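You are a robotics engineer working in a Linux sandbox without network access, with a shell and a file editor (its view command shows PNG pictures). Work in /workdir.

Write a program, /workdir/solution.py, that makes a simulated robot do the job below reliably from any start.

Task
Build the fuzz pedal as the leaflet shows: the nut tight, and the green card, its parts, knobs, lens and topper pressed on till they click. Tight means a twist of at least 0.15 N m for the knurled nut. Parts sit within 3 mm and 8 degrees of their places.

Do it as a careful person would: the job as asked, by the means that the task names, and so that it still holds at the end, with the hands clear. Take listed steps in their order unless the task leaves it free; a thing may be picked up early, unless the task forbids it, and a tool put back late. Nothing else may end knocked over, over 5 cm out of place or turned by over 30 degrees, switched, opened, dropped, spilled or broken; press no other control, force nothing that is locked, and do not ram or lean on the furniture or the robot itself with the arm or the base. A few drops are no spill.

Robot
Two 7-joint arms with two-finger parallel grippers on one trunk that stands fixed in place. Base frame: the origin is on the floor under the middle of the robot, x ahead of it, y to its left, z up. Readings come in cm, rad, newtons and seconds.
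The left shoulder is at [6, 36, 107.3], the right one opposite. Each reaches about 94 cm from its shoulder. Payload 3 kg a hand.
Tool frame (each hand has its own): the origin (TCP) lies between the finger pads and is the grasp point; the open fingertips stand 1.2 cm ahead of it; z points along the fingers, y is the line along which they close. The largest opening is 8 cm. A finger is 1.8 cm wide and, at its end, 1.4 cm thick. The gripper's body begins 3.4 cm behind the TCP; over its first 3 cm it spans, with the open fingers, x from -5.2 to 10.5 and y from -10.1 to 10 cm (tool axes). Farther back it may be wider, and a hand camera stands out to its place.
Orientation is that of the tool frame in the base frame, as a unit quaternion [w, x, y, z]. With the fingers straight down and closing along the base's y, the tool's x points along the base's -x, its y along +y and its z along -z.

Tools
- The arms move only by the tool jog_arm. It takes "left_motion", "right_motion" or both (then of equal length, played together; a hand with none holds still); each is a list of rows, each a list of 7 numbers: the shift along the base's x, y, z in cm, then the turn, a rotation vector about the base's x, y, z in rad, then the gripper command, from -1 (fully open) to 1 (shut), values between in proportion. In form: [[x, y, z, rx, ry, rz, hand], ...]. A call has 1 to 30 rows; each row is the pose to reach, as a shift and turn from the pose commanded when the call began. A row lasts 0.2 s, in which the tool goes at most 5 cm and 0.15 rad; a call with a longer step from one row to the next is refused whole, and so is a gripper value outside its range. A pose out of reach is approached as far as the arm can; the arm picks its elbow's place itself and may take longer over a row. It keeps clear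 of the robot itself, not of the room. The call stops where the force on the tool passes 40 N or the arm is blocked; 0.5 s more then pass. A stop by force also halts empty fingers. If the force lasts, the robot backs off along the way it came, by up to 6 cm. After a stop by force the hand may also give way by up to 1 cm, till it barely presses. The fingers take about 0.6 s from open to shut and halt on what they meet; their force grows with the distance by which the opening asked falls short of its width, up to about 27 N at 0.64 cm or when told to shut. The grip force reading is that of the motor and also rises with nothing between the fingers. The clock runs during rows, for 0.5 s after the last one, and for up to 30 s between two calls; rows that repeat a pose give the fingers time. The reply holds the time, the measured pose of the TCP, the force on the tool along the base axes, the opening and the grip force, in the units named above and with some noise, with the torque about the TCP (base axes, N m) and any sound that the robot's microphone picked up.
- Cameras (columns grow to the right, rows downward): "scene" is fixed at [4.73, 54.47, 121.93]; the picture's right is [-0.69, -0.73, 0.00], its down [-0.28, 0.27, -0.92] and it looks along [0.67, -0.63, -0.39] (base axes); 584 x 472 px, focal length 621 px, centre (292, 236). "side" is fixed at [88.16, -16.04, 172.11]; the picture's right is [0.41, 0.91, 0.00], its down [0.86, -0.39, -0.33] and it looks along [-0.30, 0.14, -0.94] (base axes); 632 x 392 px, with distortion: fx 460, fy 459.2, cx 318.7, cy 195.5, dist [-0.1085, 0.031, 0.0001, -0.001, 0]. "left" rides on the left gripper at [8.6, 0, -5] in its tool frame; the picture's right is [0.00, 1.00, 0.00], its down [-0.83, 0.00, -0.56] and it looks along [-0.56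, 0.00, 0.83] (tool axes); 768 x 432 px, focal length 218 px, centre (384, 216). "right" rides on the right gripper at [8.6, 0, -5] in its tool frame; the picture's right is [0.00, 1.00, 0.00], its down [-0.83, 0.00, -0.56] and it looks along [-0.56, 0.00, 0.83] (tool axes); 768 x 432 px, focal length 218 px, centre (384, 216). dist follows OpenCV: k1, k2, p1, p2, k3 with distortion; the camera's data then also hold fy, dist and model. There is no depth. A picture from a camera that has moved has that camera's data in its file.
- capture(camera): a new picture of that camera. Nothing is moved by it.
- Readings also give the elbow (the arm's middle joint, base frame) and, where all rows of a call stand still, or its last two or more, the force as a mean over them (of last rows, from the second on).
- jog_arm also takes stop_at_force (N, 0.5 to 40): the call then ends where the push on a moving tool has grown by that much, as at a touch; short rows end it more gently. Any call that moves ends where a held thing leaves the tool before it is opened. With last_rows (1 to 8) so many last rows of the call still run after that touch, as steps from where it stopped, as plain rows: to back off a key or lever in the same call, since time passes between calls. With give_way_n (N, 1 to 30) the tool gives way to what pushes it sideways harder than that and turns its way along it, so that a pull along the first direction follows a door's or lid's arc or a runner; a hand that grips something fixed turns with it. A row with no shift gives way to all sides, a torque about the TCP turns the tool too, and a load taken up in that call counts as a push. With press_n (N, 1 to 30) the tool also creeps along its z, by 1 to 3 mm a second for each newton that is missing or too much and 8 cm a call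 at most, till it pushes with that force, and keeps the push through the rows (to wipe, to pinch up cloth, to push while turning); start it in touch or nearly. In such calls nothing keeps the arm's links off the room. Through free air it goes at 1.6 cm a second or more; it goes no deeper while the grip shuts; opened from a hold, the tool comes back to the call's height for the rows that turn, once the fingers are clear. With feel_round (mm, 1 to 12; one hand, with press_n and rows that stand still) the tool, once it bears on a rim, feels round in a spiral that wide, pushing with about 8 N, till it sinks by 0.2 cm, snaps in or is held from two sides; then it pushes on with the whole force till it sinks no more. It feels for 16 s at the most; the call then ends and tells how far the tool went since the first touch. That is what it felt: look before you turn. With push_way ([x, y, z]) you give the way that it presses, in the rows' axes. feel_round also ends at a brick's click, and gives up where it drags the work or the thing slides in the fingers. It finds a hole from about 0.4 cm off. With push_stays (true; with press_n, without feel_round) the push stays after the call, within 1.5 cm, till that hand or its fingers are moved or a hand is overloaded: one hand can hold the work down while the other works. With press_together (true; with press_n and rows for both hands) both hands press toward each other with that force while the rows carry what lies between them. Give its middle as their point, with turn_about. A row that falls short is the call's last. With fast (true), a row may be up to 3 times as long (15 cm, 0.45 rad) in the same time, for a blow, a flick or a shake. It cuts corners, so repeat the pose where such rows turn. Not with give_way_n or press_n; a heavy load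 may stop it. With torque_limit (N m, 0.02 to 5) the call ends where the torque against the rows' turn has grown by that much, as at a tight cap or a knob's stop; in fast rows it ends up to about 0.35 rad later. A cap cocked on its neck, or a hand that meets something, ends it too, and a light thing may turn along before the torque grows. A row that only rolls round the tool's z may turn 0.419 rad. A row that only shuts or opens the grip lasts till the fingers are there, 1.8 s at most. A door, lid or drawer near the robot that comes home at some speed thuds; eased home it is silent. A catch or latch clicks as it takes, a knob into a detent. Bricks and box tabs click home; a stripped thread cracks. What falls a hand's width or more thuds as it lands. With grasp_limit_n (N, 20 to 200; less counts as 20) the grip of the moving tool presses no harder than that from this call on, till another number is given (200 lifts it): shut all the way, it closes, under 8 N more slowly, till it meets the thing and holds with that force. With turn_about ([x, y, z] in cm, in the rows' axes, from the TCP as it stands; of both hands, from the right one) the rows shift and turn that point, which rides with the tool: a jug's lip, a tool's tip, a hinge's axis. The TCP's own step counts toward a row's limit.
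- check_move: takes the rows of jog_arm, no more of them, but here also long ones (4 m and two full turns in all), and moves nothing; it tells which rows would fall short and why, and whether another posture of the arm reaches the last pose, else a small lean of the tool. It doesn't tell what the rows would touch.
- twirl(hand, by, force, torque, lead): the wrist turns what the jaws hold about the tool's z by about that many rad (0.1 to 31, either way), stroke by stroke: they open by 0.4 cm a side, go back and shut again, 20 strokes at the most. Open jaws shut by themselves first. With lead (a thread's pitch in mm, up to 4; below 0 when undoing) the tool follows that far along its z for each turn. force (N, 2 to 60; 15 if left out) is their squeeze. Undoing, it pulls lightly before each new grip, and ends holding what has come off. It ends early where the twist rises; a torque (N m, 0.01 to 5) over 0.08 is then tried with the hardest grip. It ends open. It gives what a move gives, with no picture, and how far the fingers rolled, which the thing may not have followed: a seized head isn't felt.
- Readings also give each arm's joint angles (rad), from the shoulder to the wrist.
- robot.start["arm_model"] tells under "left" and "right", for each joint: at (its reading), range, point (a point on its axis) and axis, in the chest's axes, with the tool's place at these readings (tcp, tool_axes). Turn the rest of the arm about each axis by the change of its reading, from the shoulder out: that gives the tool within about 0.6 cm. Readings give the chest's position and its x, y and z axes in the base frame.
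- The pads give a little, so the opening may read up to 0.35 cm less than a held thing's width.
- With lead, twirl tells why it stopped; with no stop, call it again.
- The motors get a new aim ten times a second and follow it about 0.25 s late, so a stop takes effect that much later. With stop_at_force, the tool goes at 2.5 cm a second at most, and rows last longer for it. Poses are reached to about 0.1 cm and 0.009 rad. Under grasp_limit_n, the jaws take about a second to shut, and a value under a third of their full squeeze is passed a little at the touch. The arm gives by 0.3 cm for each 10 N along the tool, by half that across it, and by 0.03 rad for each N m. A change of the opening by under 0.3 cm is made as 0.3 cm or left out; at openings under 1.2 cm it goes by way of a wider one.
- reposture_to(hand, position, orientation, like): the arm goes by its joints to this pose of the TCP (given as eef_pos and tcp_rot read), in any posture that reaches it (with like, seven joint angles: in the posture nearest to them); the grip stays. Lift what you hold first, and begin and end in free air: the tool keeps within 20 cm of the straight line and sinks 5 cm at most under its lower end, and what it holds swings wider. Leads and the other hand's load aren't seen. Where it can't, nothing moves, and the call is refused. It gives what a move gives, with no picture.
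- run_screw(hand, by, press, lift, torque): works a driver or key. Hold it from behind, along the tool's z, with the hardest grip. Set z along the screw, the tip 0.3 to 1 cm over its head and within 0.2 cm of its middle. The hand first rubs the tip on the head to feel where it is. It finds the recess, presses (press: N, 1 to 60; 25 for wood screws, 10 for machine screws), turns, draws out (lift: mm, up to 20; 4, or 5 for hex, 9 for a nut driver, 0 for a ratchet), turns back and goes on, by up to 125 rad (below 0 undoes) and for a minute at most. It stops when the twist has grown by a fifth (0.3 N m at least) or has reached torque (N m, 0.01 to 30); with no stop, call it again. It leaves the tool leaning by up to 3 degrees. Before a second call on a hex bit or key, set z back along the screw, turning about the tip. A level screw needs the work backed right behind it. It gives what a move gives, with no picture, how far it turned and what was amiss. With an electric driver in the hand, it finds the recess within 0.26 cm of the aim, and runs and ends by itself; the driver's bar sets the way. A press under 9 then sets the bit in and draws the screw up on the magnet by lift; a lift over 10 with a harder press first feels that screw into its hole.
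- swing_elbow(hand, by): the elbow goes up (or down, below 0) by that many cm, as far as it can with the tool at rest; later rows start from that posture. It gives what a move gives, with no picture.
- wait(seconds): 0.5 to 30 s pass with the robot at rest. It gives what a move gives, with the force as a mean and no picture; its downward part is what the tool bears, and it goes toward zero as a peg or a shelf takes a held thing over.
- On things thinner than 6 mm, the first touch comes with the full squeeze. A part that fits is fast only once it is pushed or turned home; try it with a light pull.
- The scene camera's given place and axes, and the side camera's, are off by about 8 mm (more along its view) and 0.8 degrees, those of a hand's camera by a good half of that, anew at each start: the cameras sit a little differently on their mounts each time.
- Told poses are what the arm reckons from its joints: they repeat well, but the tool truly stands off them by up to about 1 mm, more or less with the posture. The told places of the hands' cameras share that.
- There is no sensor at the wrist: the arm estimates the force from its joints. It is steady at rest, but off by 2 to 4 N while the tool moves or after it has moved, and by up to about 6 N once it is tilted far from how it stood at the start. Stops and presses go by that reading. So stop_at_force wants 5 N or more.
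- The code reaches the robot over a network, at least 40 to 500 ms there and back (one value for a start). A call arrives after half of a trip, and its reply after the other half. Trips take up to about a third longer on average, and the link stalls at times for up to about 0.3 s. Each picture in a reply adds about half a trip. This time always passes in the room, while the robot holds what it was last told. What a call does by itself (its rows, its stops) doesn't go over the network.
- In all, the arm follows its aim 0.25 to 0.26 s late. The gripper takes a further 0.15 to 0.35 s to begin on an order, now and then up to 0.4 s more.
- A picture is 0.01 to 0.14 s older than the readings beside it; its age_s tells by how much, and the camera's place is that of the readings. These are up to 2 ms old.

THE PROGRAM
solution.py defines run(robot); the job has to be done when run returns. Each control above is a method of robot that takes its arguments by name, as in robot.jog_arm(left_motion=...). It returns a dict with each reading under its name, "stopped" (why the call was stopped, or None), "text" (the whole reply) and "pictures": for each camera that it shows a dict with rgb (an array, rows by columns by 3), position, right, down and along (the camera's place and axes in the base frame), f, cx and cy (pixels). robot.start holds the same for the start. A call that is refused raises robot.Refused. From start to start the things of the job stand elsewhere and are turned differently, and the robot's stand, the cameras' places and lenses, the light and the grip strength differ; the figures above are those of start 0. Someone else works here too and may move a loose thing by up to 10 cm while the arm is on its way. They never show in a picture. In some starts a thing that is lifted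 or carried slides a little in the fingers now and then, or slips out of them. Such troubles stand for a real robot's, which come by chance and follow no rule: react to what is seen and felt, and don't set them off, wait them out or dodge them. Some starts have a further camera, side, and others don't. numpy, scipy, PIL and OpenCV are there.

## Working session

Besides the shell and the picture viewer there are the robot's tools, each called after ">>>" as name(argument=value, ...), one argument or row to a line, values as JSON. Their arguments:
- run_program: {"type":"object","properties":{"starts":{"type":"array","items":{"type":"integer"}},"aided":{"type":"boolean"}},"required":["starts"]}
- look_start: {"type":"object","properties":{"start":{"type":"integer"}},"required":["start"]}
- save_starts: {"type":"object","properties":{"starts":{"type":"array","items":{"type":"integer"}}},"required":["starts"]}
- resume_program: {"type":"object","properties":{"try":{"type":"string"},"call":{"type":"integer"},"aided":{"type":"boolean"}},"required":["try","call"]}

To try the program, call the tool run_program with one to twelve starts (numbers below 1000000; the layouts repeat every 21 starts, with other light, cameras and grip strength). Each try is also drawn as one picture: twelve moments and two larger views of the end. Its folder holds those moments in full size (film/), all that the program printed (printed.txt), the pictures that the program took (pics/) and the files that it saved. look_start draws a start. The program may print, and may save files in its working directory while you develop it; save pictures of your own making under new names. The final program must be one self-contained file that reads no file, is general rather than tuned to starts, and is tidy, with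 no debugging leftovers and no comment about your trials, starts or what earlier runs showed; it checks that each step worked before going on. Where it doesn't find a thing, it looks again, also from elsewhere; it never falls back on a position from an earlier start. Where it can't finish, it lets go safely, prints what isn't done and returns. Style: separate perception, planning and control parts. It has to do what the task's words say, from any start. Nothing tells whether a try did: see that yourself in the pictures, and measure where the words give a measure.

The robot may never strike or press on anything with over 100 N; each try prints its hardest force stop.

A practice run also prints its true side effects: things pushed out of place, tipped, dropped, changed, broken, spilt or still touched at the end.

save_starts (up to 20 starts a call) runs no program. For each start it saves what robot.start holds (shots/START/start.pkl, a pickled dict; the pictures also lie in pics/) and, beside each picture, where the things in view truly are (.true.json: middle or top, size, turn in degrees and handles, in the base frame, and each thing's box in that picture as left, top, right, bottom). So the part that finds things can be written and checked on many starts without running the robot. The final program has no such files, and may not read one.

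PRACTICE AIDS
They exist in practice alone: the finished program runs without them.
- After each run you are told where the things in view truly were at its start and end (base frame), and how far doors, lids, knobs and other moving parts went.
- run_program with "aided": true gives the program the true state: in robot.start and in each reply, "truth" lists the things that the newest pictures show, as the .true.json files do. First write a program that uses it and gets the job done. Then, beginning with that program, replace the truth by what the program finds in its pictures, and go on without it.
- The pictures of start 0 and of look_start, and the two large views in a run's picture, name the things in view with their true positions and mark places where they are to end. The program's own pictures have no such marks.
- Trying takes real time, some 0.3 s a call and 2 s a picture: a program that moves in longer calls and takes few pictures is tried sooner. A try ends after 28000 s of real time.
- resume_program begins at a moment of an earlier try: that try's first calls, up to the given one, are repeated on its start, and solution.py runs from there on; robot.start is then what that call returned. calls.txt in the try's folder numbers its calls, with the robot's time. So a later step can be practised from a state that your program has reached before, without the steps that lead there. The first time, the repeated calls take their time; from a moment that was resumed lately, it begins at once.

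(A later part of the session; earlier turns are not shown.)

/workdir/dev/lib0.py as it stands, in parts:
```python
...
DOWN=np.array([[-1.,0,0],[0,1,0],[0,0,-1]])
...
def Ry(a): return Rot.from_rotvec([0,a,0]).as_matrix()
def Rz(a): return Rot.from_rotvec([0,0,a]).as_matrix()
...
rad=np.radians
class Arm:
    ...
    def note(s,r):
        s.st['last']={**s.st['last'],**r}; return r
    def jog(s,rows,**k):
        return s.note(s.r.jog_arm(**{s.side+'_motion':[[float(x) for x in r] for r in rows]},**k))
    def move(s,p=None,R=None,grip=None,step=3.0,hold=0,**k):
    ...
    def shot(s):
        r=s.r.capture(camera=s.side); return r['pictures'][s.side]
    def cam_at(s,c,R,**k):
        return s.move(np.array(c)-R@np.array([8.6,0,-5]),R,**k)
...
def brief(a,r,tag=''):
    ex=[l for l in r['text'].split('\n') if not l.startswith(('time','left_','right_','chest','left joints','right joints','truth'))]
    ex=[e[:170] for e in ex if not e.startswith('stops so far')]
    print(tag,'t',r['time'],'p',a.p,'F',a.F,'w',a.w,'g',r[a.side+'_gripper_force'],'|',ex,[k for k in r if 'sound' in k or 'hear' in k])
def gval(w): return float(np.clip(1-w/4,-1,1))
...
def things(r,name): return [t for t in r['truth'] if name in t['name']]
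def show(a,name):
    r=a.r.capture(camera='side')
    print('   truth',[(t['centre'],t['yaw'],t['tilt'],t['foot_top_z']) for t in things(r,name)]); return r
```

```bash
cd /workdir
python3 - <<'E'
s=open('/workdir/dev/lib0.py').read()
s+='''
def tool(yaw,pitch=0): return Rz(rad(yaw))@Ry(rad(pitch))@DOWN
class Arm2(Arm):
    def sync(s): s.cp=s.p.copy(); s.cR=s.R.copy()
    def go(s,p=None,R=None,grip=None,step=3.0,hold=0,**k):
        if not hasattr(s,'cp'): s.sync()
        p=s.cp if p is None else np.array(p,float); R=s.cR if R is None else R
        if grip is not None: s.grip=grip
        d=p-s.cp; rv=Rot.from_matrix(R@s.cR.T).as_rotvec()
        n=int(max(1,np.ceil(np.linalg.norm(d)/step),np.ceil(np.linalg.norm(rv)/0.14)))
        if n+hold>30:
            s.go(s.cp+d/2,Rot.from_rotvec(rv/2).as_matrix()@s.cR,step=step,**k); return s.go(p,R,step=step,hold=hold,**k)
        rows=[[*(d*i/n),*(rv*i/n),s.grip] for i in range(1,n+1)]
        r=s.jog(rows+[rows[-1]]*hold,**k); s.cp,s.cR=p,R
        if r['stopped']: s.sync()
        return r
    def hand(s,w):
        s.grip=1 if w==0 else gval(w); return s.jog([[0,0,0,0,0,0,s.grip]])
    def press(s,f,n=6,**k):
        r=s.jog([[0,0,0,0,0,0,s.grip]]*n,press_n=f,**k); s.sync(); return r
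    def up(s,h):
        R=s.cR; s.go(s.cp+[0,0,h],hold=1); s.sync()
def arms2(robot):
    st={'last':dict(robot.start)}
    if 'left_eef_pos' not in st['last']: st['last']=robot.wait(seconds=0.5)
    return Arm2(robot,'left',st),Arm2(robot,'right',st)
'''
open('/workdir/dev/lib0.py','w').write(s)
E
cat > solution.py <<'E'
import sys; sys.path.insert(0,'/workdir/dev')
from lib0 import *
def pick(a,p,R,w,zs=86):
    a.go([p[0],p[1],zs],R,grip=gval(w)); a.go(np.array(p)+[0,0,2.5]); a.shot(); brief(a,a.go(p,step=0.6,stop_at_force=7),'at')
    brief(a,a.hand(0),'shut'); a.shot(); a.go([p[0],p[1],zs],step=2)
def put(a,t,R,depth,name,forces=(8,12,16,20),w=1.6,zs=86,feel=2):
    a.go([t[0],t[1],zs],R); a.go(np.array(t)+[0,0,depth],hold=2); a.shot()
    brief(a,a.go(np.array(t)-[0,0,0.1],step=0.2,stop_at_force=6),'down'); show(a,name)
    if a.p[2]>t[2]+0.25: brief(a,a.press(8,feel_round=feel),'feel'); show(a,name)
    for f in forces:
        r=a.press(f); brief(a,r,'press%d'%f)
        if r.get('heard'): break
    a.shot(); a.hand(w); a.up(6); show(a,name)
def run(robot):
    L,A=arms2(robot); L.go([50,30,100],DOWN)
    B=np.array([59.28,-7.05,0])
    p=np.array([56.75,-38.9,76.4]); R=tool(38,-30)
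    pick(A,p+[0,0,1.16]+Rz(rad(38))@[-0.15,0,0],R,2.8); show(A,'capac')
    A.go([52,-23,86],tool(0,52)); A.shot(); brief(A,A.go([52,-23,77.4],step=0.5,stop_at_force=6),'set'); show(A,'capac'); A.shot()
    A.hand(2.8); A.up(8); r=show(A,'capac'); A.shot()
    t=min(things(r,'capac'),key=lambda t:abs(t['centre'][1]+23)); c=np.array(t['centre'])
    yaw=(t['yaw']+90+90)%180-90
    pick(A,[c[0],c[1],76+1.2+0.55],tool(yaw),2.0)
    put(A,B+[-2.2,-1.67,78.36+1.75],tool(0 if abs(yaw)<60 else 0),1.2,'capac',w=1.3)
    pick(A,[65.47,-15.5,76.6+1.2+0.42],tool(90),3.0)
    put(A,B+[-1.0,1.6,78.36+1.62],tool(90),1.2,'chip',w=2.5)
    A.go([55,-12,90],DOWN); A.shot()
E
```

```text
(no output)
```

>>> resume_program(
  try="runs/008_start3",
  call=139,
  aided=true,
)

```text
start 3: the program ran to its end; ended at 314 s after 64 calls; force stops 0; side effects: none; picture: runs/009_start3/film.png
truly, at the start (base frame, cm): pedal battery middle [72.5, 18.0, 75.9], turned -12.0 degrees; board spacer middle [56.4, 28.2, 75.9], turned -35.0 degrees; board spacer middle [65.5, 27.9, 75.9], turned -61.0 degrees; board spacer middle [50.4, 25.0, 76.9], turned -99.0 degrees; board spacer middle [52.6, 31.6, 75.9], turned -110.0 degrees; pedal cover middle [59.2, 3.8, 77.8], turned -90.0 degrees; switch washer middle [65.0, -28.5, 77.0], turned -90.0 degrees; pedal circuit card middle [59.2, 12.2, 78.8], turned -90.0 degrees; chip middle [65.4, -15.5, 77.0], turned -90.0 degrees; film capacitor middle [50.1, -36.7, 76.4], turned -128.0 degrees; film capacitor middle [56.7, -38.9, 76.4], turned 38.0 degrees; knurled nut middle [59.2, -28.5, 76.4], turned -90.0 degrees; pedal knob middle [64.1, -34.7, 76.7], turned -142.0 degrees; pedal knob middle [58.4, -34.7, 76.7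], turned 85.0 degrees; pedal knob middle [51.4, -31.1, 76.7], turned 24.0 degrees; lamp lens middle [68.0, -36.8, 76.5], turned -167.0 degrees
truly, at the end (base frame, cm): pedal battery middle [72.2, 18.1, 75.9], turned -12.0 degrees; board spacer middle [53.7, -9.0, 77.2], turned -34.0 degrees; board spacer middle [53.7, -5.0, 77.2], turned -67.0 degrees; board spacer middle [64.9, -5.0, 77.2], turned -111.0 degrees; pedal cover middle [59.3, 3.6, 77.8], turned -90.0 degrees; switch washer middle [65.1, -28.5, 77.0], turned -90.0 degrees; pedal circuit card middle [59.3, -7.0, 80.1], turned -90.0 degrees; chip middle [58.3, -5.5, 78.9], turned -90.0 degrees; film capacitor middle [50.1, -36.7, 76.4], turned -128.0 degrees; film capacitor middle [57.1, -9.0, 79.1], turned -14.0 degrees; knurled nut middle [59.3, -28.5, 76.4], turned -90.0 degrees; pedal knob middle [64.2, -34.7, 76.7], turned -142.0 degrees; pedal knob middle [58.5, -34.7, 76.7], turned 85.0 degrees; pedal knob middle [51.5, -31.1, 76.7], turned 23.0 degrees; lamp lens middle [68.1, -36.8, 76.5], turned -167.0 degrees; switch topper middle [47.8, -24.2, 76.0], turned 101.0 degrees
7, 76.4], -147.0, 90, [76.0, 76.8]), ([50.8, -23.0, 77.2], 0.0, 8, [76.5, 77.8])]
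   truth [([50.1, -36.7, 76.4], -128.0, 90, [76.0, 76.8]), ([51.8, -22.9, 76.4], 0.0, 90, [76.0, 76.8])]
at t 235.7 p [ 51.83 -22.87  77.78] F [-1.1  0.   0.6] w 2.04 g 0.0 | [] []
shut t 237.0 p [ 51.83 -22.87  77.78] F [-0.6  0.1  0.8] w 1.09 g 22.0 | [] []
down t 246.2 p [57.14 -8.74 80.42] F [-0.5  0.7  0.6] w 1.09 g 22.2 | ["stopped in row 7 (right hand): the force on the tool changed by as much as was asked; the commanded pose now lies on the row's line, as far along as the tool got"] []
   truth [([50.1, -36.7, 76.4], -128.0, 90, [76.0, 76.8]), ([57.2, -8.7, 79.1], 7.0, 90, [78.7, 79.5])]
feel t 263.9 p [57.03 -9.1  80.35] F [-1.3  1.9  8.6] w 1.09 g 22.0 | ['the right tool went since the first touch: [-0.15, -0.37, -0.06]'] []
   truth [([50.1, -36.7, 76.4], -131.0, 90, [76.0, 76.8]), ([57.1, -9.1, 79.1], -105.0, 90, [78.7, 79.5])]
press8 t 266.2 p [57.04 -9.12 80.35] F [-0.7  2.9  6.3] w 1.09 g 22.4 | [] []
press12 t 268.1 p [57.05 -9.12 80.35] F [-3.1  1.4 13. ] w 1.09 g 22.2 | [] []
press16 t 270.1 p [57.07 -9.12 80.34] F [-4.6  0.4 17.3] w 1.09 g 21.7 | [] []
press20 t 272.0 p [57.07 -9.12 80.34] F [-1.9  0.6 18.3] w 1.09 g 21.8 | [] []
   truth [([50.1, -36.7, 76.4], -127.0, 90, [76.0, 76.8]), ([57.1, -9.1, 79.1], 54.0, 90, [78.7, 79.5])]
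at t 283.1 p [ 65.54 -15.39  78.19] F [-0.1  0.7  0. ] w 3.0 g 0.0 | [] []
shut t 284.4 p [ 65.53 -15.39  78.2 ] F [-0.1  0.9 -0.4] w 1.89 g 22.6 | [] []
down t 291.5 p [58.36 -5.44 81.  ] F [-1.   1.2  0.7] w 1.89 g 22.2 | ["stopped in row 4 (right hand): the force on the tool changed by as much as was asked; the commanded pose now lies on the row's line, as far along as the tool got"] []
   truth [([58.3, -5.6, 79.9], -90.0, 0, [79.5, 80.3])]
feel t 298.4 p [58.36 -5.25 80.16] F [-0.4  0.8  1.2] w 1.89 g 21.8 | ['the right tool went since the first touch: [-0.02, 0.16, -0.81]', 'stopped in row 6 (right hand): it sank and bears again, or is held from two sides; the commanded pose is now the measured one'] []
   truth [([58.3, -5.4, 79.1], -91.0, 0, [78.6, 79.5])]
press8 t 300.6 p [58.37 -5.25 80.15] F [-2.6 -0.7  6.8] w 1.89 g 22.5 | [] []
press12 t 302.6 p [58.39 -5.25 80.14] F [-4.8 -2.  13.2] w 1.89 g 22.3 | [] []
press16 t 304.5 p [58.39 -5.25 80.13] F [-5.7 -2.6 15.3] w 1.89 g 22.4 | [] []
press20 t 306.4 p [58.4  -5.24 80.06] F [-5.6 -1.7 18.6] w 1.89 g 21.7 | [] []
   truth [([58.3, -5.5, 78.9], -90.0, 0, [78.5, 79.4])]
```

```bash
cd /workdir; head -9 runs/009_start3/printed.txt | cut -c1-200; ls runs/009_start3/pics | grep right.png | tr '\n' ' '; cat > dev/mont.py <<'E'
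import sys,glob,cv2,numpy as np
def mont(fs,out='tmp/a.png',crop=(60,300,264,504),k=2,cols=4):
    ims=[]
    for f in fs:
        a=cv2.rotate(cv2.imread(f),cv2.ROTATE_180)[crop[0]:crop[1],crop[2]:crop[3]]
        a=cv2.resize(a,None,fx=k,fy=k,interpolation=cv2.INTER_CUBIC); cv2.putText(a,f.split('/')[-1][:-4],(4,16),0,0.5,(0,255,255),1); ims.append(a)
    while len(ims)%cols: ims.append(ims[0]*0)
    cv2.imwrite(out,np.vstack([np.hstack(ims[i:i+cols]) for i in range(0,len(ims),cols)]))
E
python3 -c "
import sys; sys.path.insert(0,'dev')
from mont import *
fs=sorted(glob.glob('runs/009_start3/pics/*right.png'))[-14:]
mont([fs[i] for i in (0,1,3,4,6,7,9,10,11,12,13)],crop=(70,270,284,484),k=2.2)"
```

```text
at t 213.1 p [ 56.6  -38.91  77.62] F [-0.2 -0.1  0.1] w 2.81 g 0.1 | [] []
shut t 214.5 p [ 56.71 -38.98  77.62] F [-0.1  0.   0. ] w 1.72 g 21.3 | [] []
   truth [([50.1, -36.7, 76.4], -127.0, 90, [76.0, 76.8]), ([56.7, -38.9, 84.8], -79.0, 90, [84.4, 85.2])]
set t 224.8 p [ 52.05 -22.97  77.44] F [-0.1  3.9  2.5] w 1.72 g 22.0 | [] []
   truth [([50.1, -36.7, 76.4], -147.0, 90, [76.0, 76.8]), ([50.8, -23.0, 77.2], 0.0, 8, [76.5, 77.8])]
   truth [([50.1, -36.7, 76.4], -128.0, 90, [76.0, 76.8]), ([51.8, -22.9, 76.4], 0.0, 90, [76.0, 76.8])]
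at t 235.7 p [ 51.83 -22.87  77.78] F [-1.1  0.   0.6] w 2.04 g 0.0 | [] []
shut t 237.0 p [ 51.83 -22.87  77.78] F [-0.6  0.1  0.8] w 1.09 g 22.0 | [] []
down t 246.2 p [57.14 -8.74 80.42] F [-0.5  0.7  0.6] w 1.09 g 22.2 | ["stopped in row 7 (right hand): the force on the tool changed by as much as was asked; the commanded pose now lies on the row's l
173_right.png 176_right.png 181_right.png 184_right.png 188_right.png 192_right.png 195_right.png 199_right.png 210_right.png 217_right.png 220_right.png 224_right.png 234_right.png 239_right.png 
```

View /workdir/tmp/a.png

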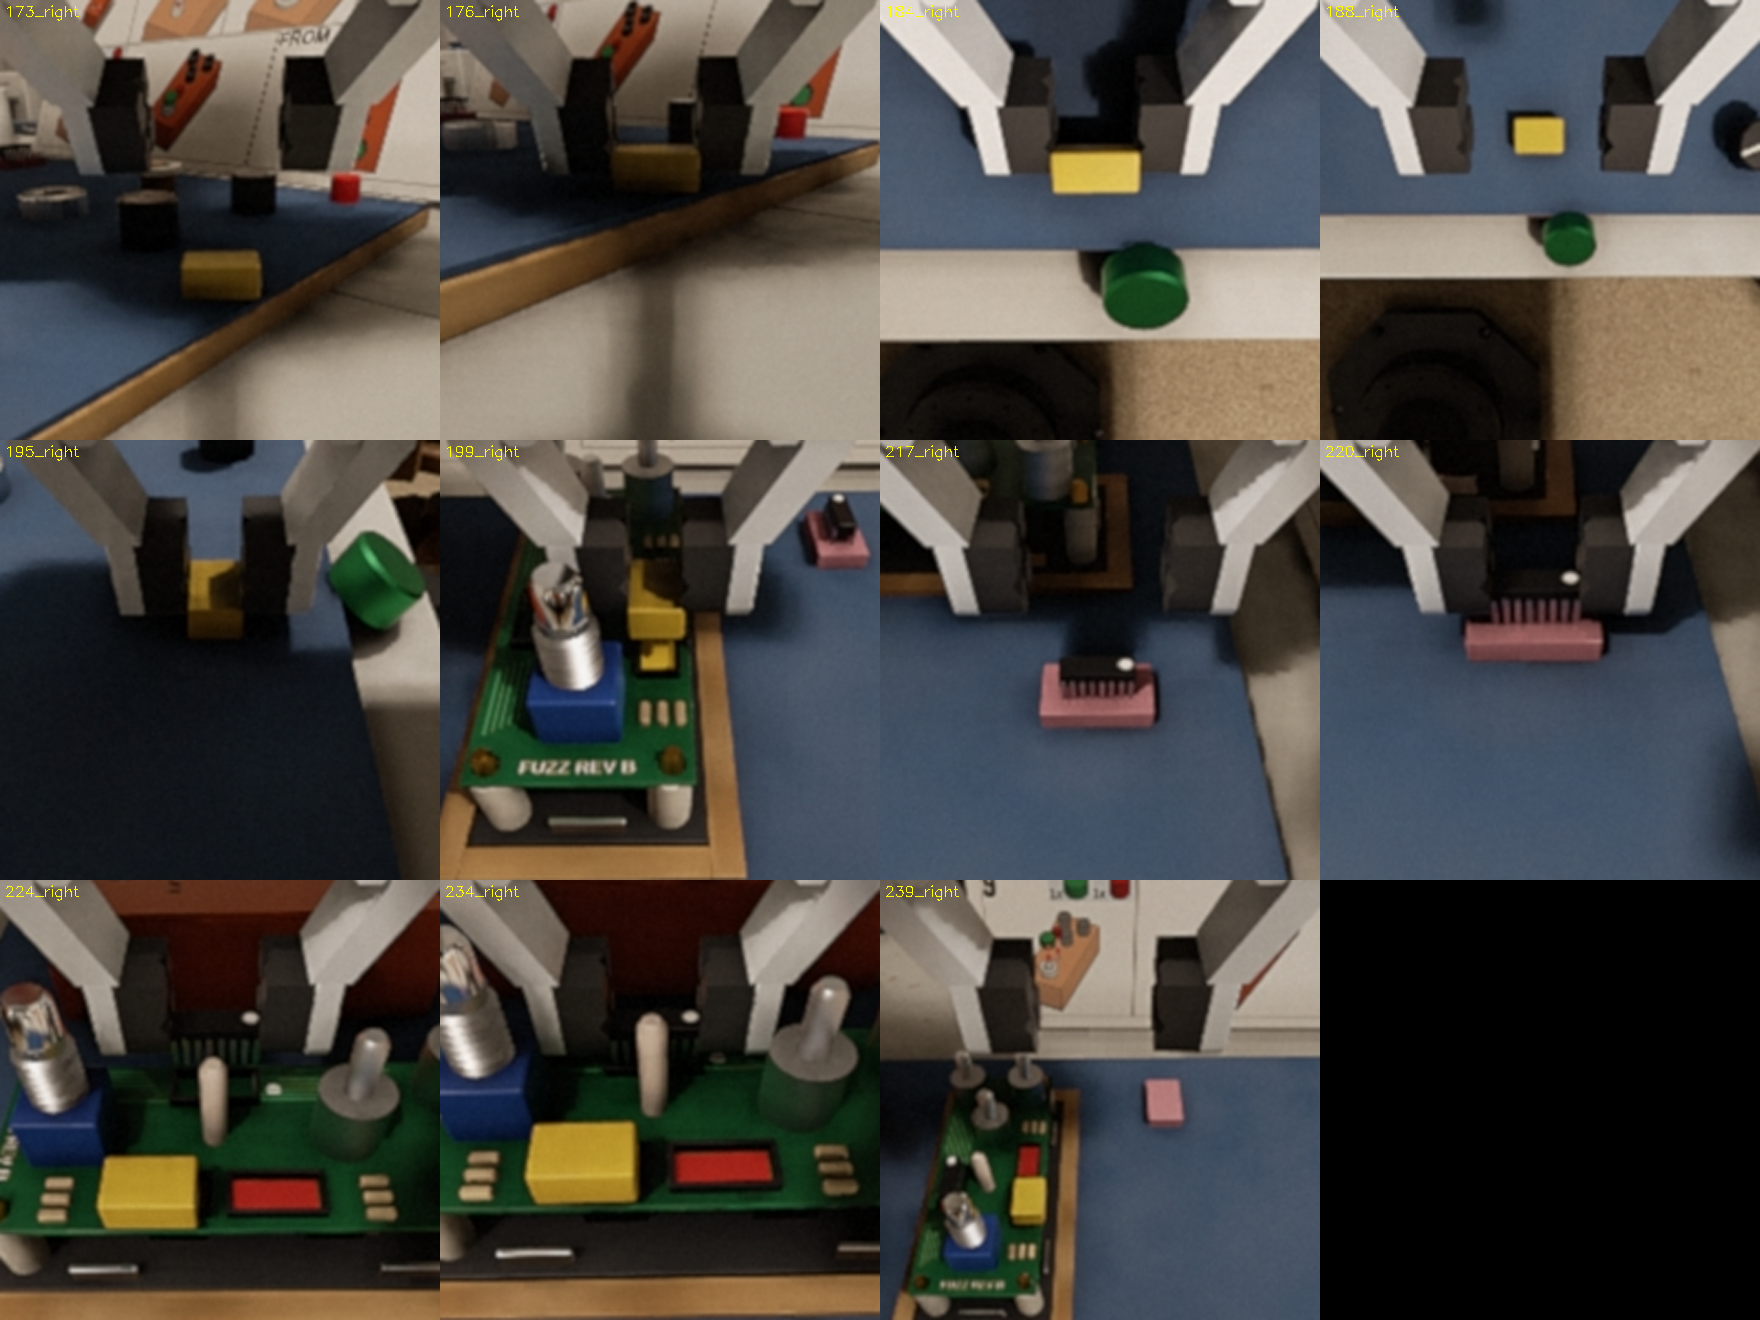

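```bash
cd /workdir
cat > solution.py <<'E'
import sys; sys.path.insert(0,'/workdir/dev')
from lib0 import *
def pick(a,p,R,w,zs=86):
    a.go([p[0],p[1],zs],R,grip=gval(w)); a.go(np.array(p)+[0,0,2.5]); brief(a,a.go(p,step=0.6,stop_at_force=7),'at')
    brief(a,a.hand(0),'shut'); a.shot(); a.go([p[0],p[1],zs],step=2)
def put(a,t,R,depth,name,w=1.6,zs=86,feel=2):
    a.go([t[0],t[1],zs],R); a.go(np.array(t)+[0,0,depth],hold=2); a.shot()
    brief(a,a.go(np.array(t)-[0,0,0.1],step=0.2,stop_at_force=6),'down'); show(a,name)
    if a.p[2]>t[2]+0.25: brief(a,a.press(8,feel_round=feel),'feel'); show(a,name)
    a.shot(); a.hand(w); a.up(5); show(a,name)
def push(a,t,R,name):
    a.go([t[0],t[1],84],R,grip=1,hold=3); brief(a,a.go(np.array(t)+[0,0,0.9],step=0.4,stop_at_force=6),'touch')
    for f in (6,10,14,18,22,26):
        r=a.press(f); brief(a,r,'press%d'%f)
        if r.get('heard'): break
    a.up(5); show(a,name)
def run(robot):
    L,A=arms2(robot); L.go([50,30,100],DOWN)
    B=np.array([59.28,-7.05,0])
    for k,(p,yaw) in enumerate((([56.75,-38.9,76.4],38),([50.1,-36.7,76.4],-128+180))):
        R=tool(yaw,-32)
        pick(A,np.array(p)+[0,0,1.14]+Rz(rad(yaw))@[-0.62,0,0],R,2.8)
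        A.go([52,-23,86],tool(0,51.5)); brief(A,A.go([52,-23,77.45],step=0.5,stop_at_force=6),'set'); show(A,'capac'); A.shot()
        A.hand(2.3); A.up(8); r=show(A,'capac')
        t=min(things(r,'capac'),key=lambda t:np.hypot(t['centre'][1]+23,t['centre'][0]-51)); c=np.array(t['centre'])
        if t['tilt']==90: continue
        if k==0:
            pick(A,[c[0],c[1]-0.0,76+1.2+0.55],tool(0),3.0)
            put(A,B+[-2.1,-1.67,78.36+1.85],tool(90),1.2,'capac',w=2.3)
            push(A,B+[-2.1,-2.1,79.6],tool(90),'capac')
        else:
            pick(A,[c[0],c[1],76+1.2+0.6],tool(90),2.0)
            put(A,B+[0.33,-1.67,78.36+1.9],tool(0),2.0,'capac',w=1.2)
            push(A,B+[0.33,-2.1,79.6],tool(90),'capac')
    pick(A,[65.5,-15.8,76.6+1.2+0.42],tool(90),3.0)
    put(A,B+[-1.0,1.3+0.6,78.36+1.72],tool(90),1.2,'chip',w=2.4)
    push(A,B+[-1.0,2.0,79.2],tool(90),'chip')
    A.go([55,-12,90],DOWN); A.shot()
E
python3 - <<'E'
s=open('/workdir/solution.py').read()
s=s.replace("[65.5,-15.8,76.6","[65.5,-15.5+0.35,76.6").replace("1.3+0.6","1.6+0.35")
open('/workdir/solution.py','w').write(s)
E
```

```text
(no output)
```

>>> resume_program(
  try="runs/008_start3",
  call=139,
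  aided=true,
)

```text
start 3: the program ran to its end; ended at 365 s after 104 calls; force stops 0; side effects: none; picture: runs/010_start3/film.png
truly, at the start (base frame, cm): pedal battery middle [72.5, 18.0, 75.9], turned -12.0 degrees; board spacer middle [56.4, 28.2, 75.9], turned -35.0 degrees; board spacer middle [65.5, 27.9, 75.9], turned -61.0 degrees; board spacer middle [50.4, 25.0, 76.9], turned -99.0 degrees; board spacer middle [52.6, 31.6, 75.9], turned -110.0 degrees; pedal cover middle [59.2, 3.8, 77.8], turned -90.0 degrees; switch washer middle [65.0, -28.5, 77.0], turned -90.0 degrees; pedal circuit card middle [59.2, 12.2, 78.8], turned -90.0 degrees; chip middle [65.4, -15.5, 77.0], turned -90.0 degrees; film capacitor middle [50.1, -36.7, 76.4], turned -128.0 degrees; film capacitor middle [56.7, -38.9, 76.4], turned 38.0 degrees; knurled nut middle [59.2, -28.5, 76.4], turned -90.0 degrees; pedal knob middle [64.1, -34.7, 76.7], turned -142.0 degrees; pedal knob middle [58.4, -34.7, 76.7], turned 85.0 degrees; pedal knob middle [51.4, -31.1, 76.7], turned 24.0 degrees; lamp lens middle [68.0, -36.8, 76.5], turned -167.0 degrees
truly, at the end (base frame, cm): pedal battery middle [72.2, 18.1, 75.9], turned -12.0 degrees; board spacer middle [53.7, -8.9, 77.2], turned -34.0 degrees; board spacer middle [53.7, -4.9, 77.2], turned -67.0 degrees; board spacer middle [64.9, -4.9, 77.2], turned -111.0 degrees; pedal cover middle [59.3, 3.6, 77.8], turned -90.0 degrees; switch washer middle [65.1, -28.5, 77.0], turned -90.0 degrees; pedal circuit card middle [59.3, -7.0, 80.1], turned -90.0 degrees; chip middle [58.3, -5.5, 78.8], turned -90.0 degrees; film capacitor middle [59.7, -8.6, 79.0], turned -90.0 degrees; film capacitor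 middle [57.1, -8.9, 79.3], turned 91.0 degrees; knurled nut middle [59.3, -28.5, 76.4], turned -90.0 degrees; pedal knob middle [64.2, -34.7, 76.7], turned -142.0 degrees; pedal knob middle [58.5, -34.7, 76.7], turned 85.0 degrees; pedal knob middle [51.5, -31.1, 76.7], turned 23.0 degrees; lamp lens middle [68.1, -36.8, 76.5], turned -167.0 degrees; switch topper middle [47.8, -24.2, 76.0], turned 101.0 degrees
0, 0, [78.7, 79.9])]
   truth [([51.1, -22.9, 76.6], -1.0, 180, [76.0, 77.2]), ([57.0, -8.9, 79.3], 90.0, 0, [78.7, 79.9])]
at t 294.8 p [ 51.12 -22.9   77.86] F [-0.5  0.7  0.1] w 2.02 g 0.1 | [] []
shut t 296.2 p [ 51.11 -22.9   77.82] F [-0.9  1.   0.2] w 0.71 g 21.9 | [] []
down t 306.7 p [59.63 -8.71 80.48] F [-0.8  1.4  0.8] w 0.69 g 22.6 | ["stopped in row 11 (right hand): the force on the tool changed by as much as was asked; the commanded pose now lies on the row's line, as far along as the tool got"] []
   truth [([59.6, -8.7, 79.3], -90.0, 180, [78.7, 79.9]), ([57.0, -8.9, 79.3], 90.0, 0, [78.7, 79.9])]
   truth [([59.6, -8.7, 79.1], -91.0, 170, [78.4, 79.9]), ([57.0, -8.9, 79.3], 90.0, 0, [78.7, 79.9])]
touch t 316.8 p [59.67 -9.12 81.07] F [-0.8  0.6  0.7] w 0.0 g 17.1 | ["stopped in row 9 (right hand): the force on the tool changed by as much as was asked; the commanded pose now lies on the row's line, as far along as the tool got"] []
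press6 t 318.8 p [59.67 -9.12 81.04] F [-3.3 -0.7  6.8] w 0.0 g 17.1 | [] []
press10 t 320.7 p [59.68 -9.11 81.02] F [-4.4 -1.4 11. ] w 0.0 g 17.5 | [] []
press14 t 322.7 p [59.68 -9.1  80.99] F [-3.5 -0.3 12.9] w 0.0 g 17.1 | [] []
press18 t 324.6 p [59.69 -9.1  80.97] F [-4.8 -1.1 17.4] w 0.0 g 17.8 | [] []
press22 t 326.5 p [59.7  -9.09 80.95] F [-6.4 -2.  21.6] w 0.0 g 17.0 | [] []
press26 t 328.4 p [59.72 -9.08 80.94] F [-7.9 -2.9 26. ] w 0.0 g 17.4 | [] []
   truth [([59.6, -8.7, 79.1], -90.0, 170, [78.4, 79.9]), ([57.0, -8.9, 79.3], 91.0, 0, [78.7, 79.9])]
at t 334.4 p [ 65.51 -15.1   78.32] F [-0.5  0.6  0. ] w 3.0 g 0.0 | [] []
shut t 335.7 p [ 65.51 -15.11  78.32] F [-0.4  1.   0. ] w 1.89 g 21.6 | [] []
down t 343.3 p [58.35 -5.06 80.22] F [0.3 2.  3.3] w 1.89 g 21.6 | [] []
   truth [([58.3, -5.5, 78.9], -90.0, 0, [78.5, 79.4])]
   truth [([58.3, -5.5, 78.9], -90.0, 0, [78.5, 79.4])]
touch t 352.0 p [58.29 -5.02 80.54] F [-1.2  0.6  0.8] w 0.0 g 17.1 | ["stopped in row 10 (right hand): the force on the tool changed by as much as was asked; the commanded pose now lies on the row's line, as far along as the tool got"] []
press6 t 353.9 p [58.3  -5.01 80.52] F [-2.5 -0.3  6.1] w 0.0 g 17.6 | [] []
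press10 t 355.9 p [58.31 -4.99 80.51] F [-4.  -1.3 10.7] w 0.0 g 17.8 | [] []
press14 t 357.8 p [58.3  -4.99 80.5 ] F [-3.9 -1.2 14.3] w 0.0 g 17.2 | [] []
press18 t 359.8 p [58.29 -5.01 80.45] F [-5.7 -2.2 17.5] w 0.0 g 17.3 | ['heard: snap'] ['heard']
   truth [([58.3, -5.5, 78.8], -90.0, 0, [78.4, 79.2])]
```

```bash
cd /workdir; d=$(ls -d runs/* | tail -1); sed -e 's/stopped in row/ROW/g' $d/printed.txt | cut -c1-170; tail -1 $d/calls.txt
```

```text
at t 211.3 p [ 56.27 -39.25  77.55] F [-0.1  0.4  0. ] w 2.81 g 0.0 | [] []
shut t 212.6 p [ 56.26 -39.26  77.55] F [-0.1  0.4 -0.2] w 1.72 g 21.9 | [] []
set t 222.3 p [ 52.04 -22.99  77.45] F [0.5 3.2 0.9] w 1.68 g 22.0 | [] []
   truth [([50.1, -36.7, 76.4], -127.0, 90, [76.0, 76.8]), ([50.9, -23.0, 76.7], 0.0, 6, [76.1, 77.4])]
   truth [([50.1, -36.7, 76.4], -128.0, 90, [76.0, 76.8]), ([51.0, -23.0, 76.6], 0.0, 0, [76.0, 77.2])]
at t 231.3 p [ 50.96 -22.98  77.69] F [-0.6  0.8  1.1] w 2.98 g 0.1 | [] []
shut t 232.6 p [ 50.96 -23.    77.7 ] F [-0.4  0.7  1.2] w 1.72 g 21.8 | [] []
down t 241.5 p [57.2  -8.69 81.  ] F [0.5 1.  0.2] w 1.72 g 21.5 | ["ROW 4 (right hand): the force on the tool changed by as much as was asked; the commanded pose now lie
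   truth [([50.1, -36.7, 76.4], -128.0, 90, [76.0, 76.8]), ([57.2, -8.6, 79.9], 90.0, 0, [79.3, 80.5])]
feel t 246.5 p [56.95 -8.97 80.38] F [-1.9  1.3  1.5] w 1.72 g 22.4 | ['the right tool went since the first touch: [-0.25, -0.28, -0.62]', 'ROW 6 (right hand): it sank an
   truth [([50.1, -36.7, 76.4], -128.0, 90, [76.0, 76.8]), ([56.9, -8.9, 79.3], 90.0, 0, [78.7, 79.9])]
   truth [([50.1, -36.7, 76.4], -127.0, 90, [76.0, 76.8]), ([56.9, -8.9, 79.3], 90.0, 0, [78.7, 79.9])]
touch t 254.4 p [57.23 -9.14 81.11] F [0.2 0.5 0.4] w 0.0 g 15.4 | ["ROW 9 (right hand): the force on the tool changed by as much as was asked; the commanded pose now lie
press6 t 256.4 p [57.24 -9.13 81.1 ] F [-1.7 -0.2  7.2] w 0.0 g 16.0 | [] []
press10 t 258.3 p [57.24 -9.13 81.09] F [-1.2  0.2  8.7] w 0.0 g 16.0 | [] []
press14 t 260.3 p [57.25 -9.12 81.09] F [-3.1 -0.5 14.9] w 0.0 g 16.1 | [] []
press18 t 262.2 p [57.26 -9.11 81.08] F [-4.5 -1.4 19.3] w 0.0 g 15.8 | [] []
press22 t 264.1 p [57.28 -9.09 81.08] F [-5.5 -1.9 21.2] w 0.0 g 15.4 | [] []
press26 t 266.1 p [57.32 -9.07 81.07] F [-7.3 -2.9 25.9] w 0.0 g 15.6 | [] []
   truth [([50.1, -36.7, 76.4], -127.0, 90, [76.0, 76.8]), ([57.0, -8.9, 79.3], 90.0, 0, [78.7, 79.9])]
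at t 273.3 p [ 49.74 -37.15  77.51] F [ 1.4  0.2 -0.2] w 2.79 g 0.0 | [] []
shut t 274.8 p [ 49.74 -37.14  77.51] F [ 1.5  0.2 -0.4] w 1.72 g 21.9 | [] []
set t 284.6 p [ 52.09 -22.97  77.45] F [-1.8  5.   2. ] w 1.72 g 21.5 | [] []
   truth [([51.1, -23.0, 76.8], -1.0, 173, [76.1, 77.5]), ([57.0, -8.9, 79.3], 90.0, 0, [78.7, 79.9])]
   truth [([51.1, -22.9, 76.6], -1.0, 180, [76.0, 77.2]), ([57.0, -8.9, 79.3], 90.0, 0, [78.7, 79.9])]
at t 294.8 p [ 51.12 -22.9   77.86] F [-0.5  0.7  0.1] w 2.02 g 0.1 | [] []
shut t 296.2 p [ 51.11 -22.9   77.82] F [-0.9  1.   0.2] w 0.71 g 21.9 | [] []
down t 306.7 p [59.63 -8.71 80.48] F [-0.8  1.4  0.8] w 0.69 g 22.6 | ["ROW 11 (right hand): the force on the tool changed by as much as was asked; the commanded pose now
   truth [([59.6, -8.7, 79.3], -90.0, 180, [78.7, 79.9]), ([57.0, -8.9, 79.3], 90.0, 0, [78.7, 79.9])]
   truth [([59.6, -8.7, 79.1], -91.0, 170, [78.4, 79.9]), ([57.0, -8.9, 79.3], 90.0, 0, [78.7, 79.9])]
touch t 316.8 p [59.67 -9.12 81.07] F [-0.8  0.6  0.7] w 0.0 g 17.1 | ["ROW 9 (right hand): the force on the tool changed by as much as was asked; the commanded pose now 
press6 t 318.8 p [59.67 -9.12 81.04] F [-3.3 -0.7  6.8] w 0.0 g 17.1 | [] []
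press10 t 320.7 p [59.68 -9.11 81.02] F [-4.4 -1.4 11. ] w 0.0 g 17.5 | [] []
press14 t 322.7 p [59.68 -9.1  80.99] F [-3.5 -0.3 12.9] w 0.0 g 17.1 | [] []
press18 t 324.6 p [59.69 -9.1  80.97] F [-4.8 -1.1 17.4] w 0.0 g 17.8 | [] []
press22 t 326.5 p [59.7  -9.09 80.95] F [-6.4 -2.  21.6] w 0.0 g 17.0 | [] []
press26 t 328.4 p [59.72 -9.08 80.94] F [-7.9 -2.9 26. ] w 0.0 g 17.4 | [] []
   truth [([59.6, -8.7, 79.1], -90.0, 170, [78.4, 79.9]), ([57.0, -8.9, 79.3], 91.0, 0, [78.7, 79.9])]
at t 334.4 p [ 65.51 -15.1   78.32] F [-0.5  0.6  0. ] w 3.0 g 0.0 | [] []
shut t 335.7 p [ 65.51 -15.11  78.32] F [-0.4  1.   0. ] w 1.89 g 21.6 | [] []
down t 343.3 p [58.35 -5.06 80.22] F [0.3 2.  3.3] w 1.89 g 21.6 | [] []
   truth [([58.3, -5.5, 78.9], -90.0, 0, [78.5, 79.4])]
   truth [([58.3, -5.5, 78.9], -90.0, 0, [78.5, 79.4])]
touch t 352.0 p [58.29 -5.02 80.54] F [-1.2  0.6  0.8] w 0.0 g 17.1 | ["ROW 10 (right hand): the force on the tool changed by as much as was asked; the commanded pose now
press6 t 353.9 p [58.3  -5.01 80.52] F [-2.5 -0.3  6.1] w 0.0 g 17.6 | [] []
press10 t 355.9 p [58.31 -4.99 80.51] F [-4.  -1.3 10.7] w 0.0 g 17.8 | [] []
press14 t 357.8 p [58.3  -4.99 80.5 ] F [-3.9 -1.2 14.3] w 0.0 g 17.2 | [] []
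press18 t 359.8 p [58.29 -5.01 80.45] F [-5.7 -2.2 17.5] w 0.0 g 17.3 | ['heard: snap'] ['heard']
   truth [([58.3, -5.5, 78.8], -90.0, 0, [78.4, 79.2])]
243 364.8 s capture
```

```bash
cd /workdir
grep -n "30[0-9]\.. s" runs/010_start3/calls.txt
cat > dev/probe.py <<'E'
from lib0 import *
def pick(a,p,R,w,zs=87):
    a.go([p[0],p[1],zs],R,grip=gval(w)); a.go(np.array(p)+[0,0,2.5],hold=1); a.shot(); brief(a,a.go(p,step=0.6,stop_at_force=7),'at')
    brief(a,a.hand(0),'shut'); a.shot(); a.go([p[0],p[1],zs],step=2)
def put(a,t,R,depth,name,w=1.6,zs=87,feel=3):
    a.go([t[0],t[1],zs],R); a.go(np.array(t)+[0,0,depth],hold=2); a.shot()
    brief(a,a.go(np.array(t)-[0,0,0.1],step=0.2,stop_at_force=6),'down'); show(a,name)
    if a.p[2]>t[2]+0.25: brief(a,a.press(8,feel_round=feel),'feel'); show(a,name)
    a.shot()
    if w: a.hand(w); a.up(5); show(a,name)
def push(a,t,R,name,z=86):
    a.go([t[0],t[1],z],R,grip=1,hold=3); brief(a,a.go(np.array(t)+[0,0,0.9],step=0.4,stop_at_force=6),'touch')
    for f in (8,13,18,23,28):
        r=a.press(f); brief(a,r,'press%d'%f)
        if r.get('heard'): break
    a.up(5); show(a,name)
E
cat > solution.py <<'E'
import sys; sys.path.insert(0,'/workdir/dev')
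from probe import *
def run(robot):
    L,A=arms2(robot); A.grip=1; A.sync(); L.sync()
    B=np.array([59.3,-7.0,0])
    brief(A,A.press(8,feel_round=1.5),'feel'); show(A,'capac'); A.shot()
    A.hand(1.2); A.up(5); show(A,'capac')
    push(A,B+[0.33,-2.1,79.6],tool(90),'capac')
    pick(A,[57.0,-8.9,80.5],tool(0),1.6); A.go([52,-20,87]); A.go([52,-20,77.85]); A.hand(2); A.up(10)
    A.go([50,-35,98],DOWN)
    pick(L,[59.3,3.6,79.2],DOWN,7.4,zs=88)
    put(L,B+[0,0,79.5],DOWN,6.5,'cover',w=7.4,zs=88,feel=4)
    L.go([55,-7,90]); L.shot(); L.go([50,30,100])
    pick(A,[65.1,-28.5,77.7],DOWN,3.6)
    put(A,B+[-4.2,0,81.3],DOWN,2.5,'washer',w=3.2)
    pick(A,[59.3,-28.5,77.35],DOWN,3.8)
    put(A,B+[-4.2,0,81.65],DOWN,2.5,'nut',w=0)
E
```

```text
200:200 301.6 s jog_arm
201:201 303.1 s jog_arm
202:202 303.4 s capture
203:203 306.7 s jog_arm
204:204 307.0 s capture
205:205 307.3 s capture
206:206 308.8 s jog_arm
```

>>> resume_program(
  try="runs/010_start3",
  call=203,
  aided=true,
)

```text
start 3: the program ran to its end; ended at 450 s after 80 calls; force stops 0; side effects: fz nut is still touched; picture: runs/011_start3/film.png
truly, at the start (base frame, cm): pedal battery middle [72.5, 18.0, 75.9], turned -12.0 degrees; board spacer middle [56.4, 28.2, 75.9], turned -35.0 degrees; board spacer middle [65.5, 27.9, 75.9], turned -61.0 degrees; board spacer middle [50.4, 25.0, 76.9], turned -99.0 degrees; board spacer middle [52.6, 31.6, 75.9], turned -110.0 degrees; pedal cover middle [59.2, 3.8, 77.8], turned -90.0 degrees; switch washer middle [65.0, -28.5, 77.0], turned -90.0 degrees; pedal circuit card middle [59.2, 12.2, 78.8], turned -90.0 degrees; chip middle [65.4, -15.5, 77.0], turned -90.0 degrees; film capacitor middle [50.1, -36.7, 76.4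], turned -128.0 degrees; film capacitor middle [56.7, -38.9, 76.4], turned 38.0 degrees; knurled nut middle [59.2, -28.5, 76.4], turned -90.0 degrees; pedal knob middle [64.1, -34.7, 76.7], turned -142.0 degrees; pedal knob middle [58.4, -34.7, 76.7], turned 85.0 degrees; pedal knob middle [51.4, -31.1, 76.7], turned 24.0 degrees; lamp lens middle [68.0, -36.8, 76.5], turned -167.0 degrees
truly, at the end (base frame, cm): pedal battery middle [72.2, 18.1, 75.9], turned -12.0 degrees; pedal cover middle [59.3, -6.9, 78.2], turned -90.0 degrees; switch washer middle [55.1, -6.9, 80.2], turned -90.0 degrees; pedal circuit card middle [59.3, -6.9, 80.1], turned -90.0 degrees; chip middle [65.5, -15.5, 77.0], turned -90.0 degrees; film capacitor middle [52.0, -19.9, 76.6], turned 90.0 degrees; knurled nut middle [55.1, -6.9, 81.3], turned -90.0 degrees; pedal knob middle [64.2, -34.7, 76.7], turned -142.0 degrees; pedal knob middle [58.5, -34.7, 76.7], turned 85.0 degrees; pedal knob middle [51.5, -31.1, 76.7], turned 23.0 degrees; lamp lens middle [68.1, -36.8, 76.5], turned -167.0 degrees; switch topper middle [47.8, -24.2, 76.0], turned 101.0 degrees; pedal base middle [59.3, -7.0, 77.4], turned -90.0 degrees; pedal work board middle [59.3, -7.0, 76.1], turned -90.0 degrees; paper roll middle [77.5, 10.5, 77.8], turned 180.0 degrees; pedal leaflet middle [81.0, -23.3, 88.1], turned -91.0 degrees
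9.68 -9.03 80.77] F [-2.7 -0.5 11.7] w 0.0 g 16.7 | [] []
press18 t 341.1 p [59.69 -9.02 80.77] F [-5.2 -1.9 18.1] w 0.0 g 17.2 | [] []
press23 t 343.0 p [59.69 -9.01 80.76] F [-7.2 -3.2 23.3] w 0.0 g 16.8 | [] []
press28 t 344.9 p [59.7  -8.99 80.75] F [-9.5 -4.4 29.3] w 0.0 g 16.4 | [] []
   truth [([59.7, -8.7, 79.0], -90.0, 180, [78.4, 79.6]), ([57.1, -8.7, 79.2], 89.0, 10, [78.4, 79.9])]
at t 353.2 p [57.03 -8.84 80.59] F [-0.5  1.9  0.8] w 1.6 g 0.1 | [] []
shut t 354.5 p [57.05 -8.81 80.75] F [-0.7  2.7  4.8] w 0.69 g 21.9 | [] []
at t 371.5 p [59.32  3.6  79.19] F [-0.7 -1.   0.2] w 7.37 g 0.0 | [] []
shut t 373.3 p [59.32  3.61 79.2 ] F [ 0.  -1.1 -0.5] w 5.8 g 22.0 | [] []
down t 386.6 p [59.33 -7.03 79.95] F [1.1 2.1 2.2] w 5.8 g 22.2 | ["stopped in row 16 (left hand): the force on the tool changed by as much as was asked; the commanded pose now lies on the row's line, as far along as the tool got"] []
   truth [([59.3, -7.1, 78.6], -90.0, 0, [76.7, 80.5])]
feel t 393.6 p [59.22 -6.84 79.54] F [ 1.2 -2.3  0.7] w 5.8 g 21.7 | ['the left tool went since the first touch: [-0.11, 0.19, -0.42]', 'stopped in row 6 (left hand): it sank and bears again, or is held from two sides; the commanded pose is now the measured one'] []
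   truth [([59.2, -6.9, 78.2], -90.0, 1, [76.3, 80.1])]
   truth [([59.2, -6.9, 78.2], -90.0, 0, [76.3, 80.0])]
at t 408.1 p [ 65.16 -28.5   77.77] F [-0.2  1.7  0.6] w 3.59 g 0.1 | [] []
shut t 409.4 p [ 65.16 -28.51  77.77] F [0.2 1.2 0.4] w 2.29 g 22.6 | [] []
down t 419.0 p [55.13 -6.96 81.29] F [-1.1  0.8 -0.3] w 2.29 g 21.8 | [] []
   truth [([55.1, -7.0, 80.7], -90.0, 10, [80.4, 81.1])]
   truth [([55.1, -6.9, 80.1], -90.0, 0, [80.0, 80.3])]
at t 429.1 p [ 59.31 -28.49  77.37] F [-0.4  0.1 -0.7] w 3.78 g 0.1 | [] []
shut t 430.4 p [ 59.32 -28.49  77.37] F [-0.1  0.2 -0.9] w 2.52 g 22.2 | [] []
down t 439.5 p [55.1  -6.97 82.19] F [-0.1  0.6 -0.5] w 2.52 g 22.7 | ["stopped in row 11 (right hand): the force on the tool changed by as much as was asked; the commanded pose now lies on the row's line, as far along as the tool got"] []
   truth [([55.1, -7.0, 81.3], -90.0, 0, [80.9, 81.7])]
feel t 449.4 p [55.12 -6.87 82.12] F [-1.   0.7  0.3] w 2.52 g 21.6 | ['the right tool went since the first touch: [0.03, 0.09, -0.08]', 'heard: pop', 'stopped in row 6 (right hand): it sank and bears again, or is held from two sides; the commanded pose is now the measured one'] ['heard']
   truth [([55.1, -6.9, 81.3], -91.0, 1, [80.9, 81.7])]
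```

```bash
cd /workdir; d=$(ls -d runs/* | tail -1); sed -e 's/stopped in row/ROW/g' $d/printed.txt | cut -c1-170 | head -24; tail -1 $d/calls.txt
```

```text
feel t 323.5 p [59.62 -8.82 80.11] F [2.8 5.3 9.3] w 0.71 g 21.7 | ['the right tool went since the first touch: [0.02, -0.2, -0.3]'] []
   truth [([59.6, -8.8, 79.0], -91.0, 179, [78.4, 79.6]), ([57.0, -8.7, 79.1], 89.0, 10, [78.4, 79.9])]
   truth [([59.6, -8.8, 79.0], -91.0, 180, [78.4, 79.6]), ([57.0, -8.7, 79.2], 89.0, 10, [78.4, 79.9])]
touch t 335.2 p [59.65 -9.02 80.79] F [-0.3  0.1  0.2] w 0.0 g 16.6 | ["ROW 14 (right hand): the force on the tool changed by as much as was asked; the commanded pose now
press8 t 337.2 p [59.66 -9.03 80.78] F [-3.2 -1.6  8.4] w 0.0 g 17.1 | [] []
press13 t 339.1 p [59.68 -9.03 80.77] F [-2.7 -0.5 11.7] w 0.0 g 16.7 | [] []
press18 t 341.1 p [59.69 -9.02 80.77] F [-5.2 -1.9 18.1] w 0.0 g 17.2 | [] []
press23 t 343.0 p [59.69 -9.01 80.76] F [-7.2 -3.2 23.3] w 0.0 g 16.8 | [] []
press28 t 344.9 p [59.7  -8.99 80.75] F [-9.5 -4.4 29.3] w 0.0 g 16.4 | [] []
   truth [([59.7, -8.7, 79.0], -90.0, 180, [78.4, 79.6]), ([57.1, -8.7, 79.2], 89.0, 10, [78.4, 79.9])]
at t 353.2 p [57.03 -8.84 80.59] F [-0.5  1.9  0.8] w 1.6 g 0.1 | [] []
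shut t 354.5 p [57.05 -8.81 80.75] F [-0.7  2.7  4.8] w 0.69 g 21.9 | [] []
at t 371.5 p [59.32  3.6  79.19] F [-0.7 -1.   0.2] w 7.37 g 0.0 | [] []
shut t 373.3 p [59.32  3.61 79.2 ] F [ 0.  -1.1 -0.5] w 5.8 g 22.0 | [] []
down t 386.6 p [59.33 -7.03 79.95] F [1.1 2.1 2.2] w 5.8 g 22.2 | ["ROW 16 (left hand): the force on the tool changed by as much as was asked; the commanded pose now lies
   truth [([59.3, -7.1, 78.6], -90.0, 0, [76.7, 80.5])]
feel t 393.6 p [59.22 -6.84 79.54] F [ 1.2 -2.3  0.7] w 5.8 g 21.7 | ['the left tool went since the first touch: [-0.11, 0.19, -0.42]', 'ROW 6 (left hand): it sank and be
   truth [([59.2, -6.9, 78.2], -90.0, 1, [76.3, 80.1])]
   truth [([59.2, -6.9, 78.2], -90.0, 0, [76.3, 80.0])]
at t 408.1 p [ 65.16 -28.5   77.77] F [-0.2  1.7  0.6] w 3.59 g 0.1 | [] []
shut t 409.4 p [ 65.16 -28.51  77.77] F [0.2 1.2 0.4] w 2.29 g 22.6 | [] []
down t 419.0 p [55.13 -6.96 81.29] F [-1.1  0.8 -0.3] w 2.29 g 21.8 | [] []
   truth [([55.1, -7.0, 80.7], -90.0, 10, [80.4, 81.1])]
   truth [([55.1, -6.9, 80.1], -90.0, 0, [80.0, 80.3])]
283 450.0 s capture
```

```bash
cd /workdir
cat > solution.py <<'E'
import sys; sys.path.insert(0,'/workdir/dev')
from probe import *
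def run(robot):
    L,A=arms2(robot); A.grip=1; A.sync(); L.sync()
    B=np.array([59.3,-6.92,0])
    for i in range(7):
        r=A.note(robot.twirl(hand='right',by=6.28,lead=1.0,torque=0.25)); brief(A,r,'twirl'); print('    ',r['right_torque'],r['text'].split('\n')[-1][:300]); show(A,'nut')
        if i==0: A.shot()
        if r['stopped']: break
    A.sync(); A.grip=gval(A.w); A.shot(); A.up(5); A.go(R=DOWN); A.shot()
    for p,yaw,t in (([64.2,-34.7],-142+90,[4.7,1.35]),([58.5,-34.7],85+90,[4.7,-1.35]),([51.5,-31.1],23+90,[2.1,0])):
        pick(A,[*p,77.9],tool(yaw),3.2)
        put(A,B+[*t,82.3],DOWN if t[1]>0 else tool(0),2.0,'knob',w=2.4,feel=2)
        push(A,B+[*t,81.9],tool(90),'knob')
    pick(A,[68.1,-36.8,77.55],DOWN,2.6)
    put(A,B+[-1,0,81.8],DOWN,2.0,'lens',w=1.9,feel=2)
    push(A,B+[-1,0,81.2],tool(0),'lens')
    A.go([52,-7,88],DOWN); A.shot()
    for yaw in (0,90):
        A.cam_at(np.array([52,-19.9,79.5])-Rz(rad(yaw))@[2.2,0,0]+[0,0,4],tool(yaw,-15))
        A.cam_at(np.array([52,-19.9,80.2])-Rz(rad(yaw))@[2.2,0,0],tool(yaw,-15),stop_at_force=6); A.shot(); A.move(A.p+[0,0,8])
E
```

```text
(no output)
```

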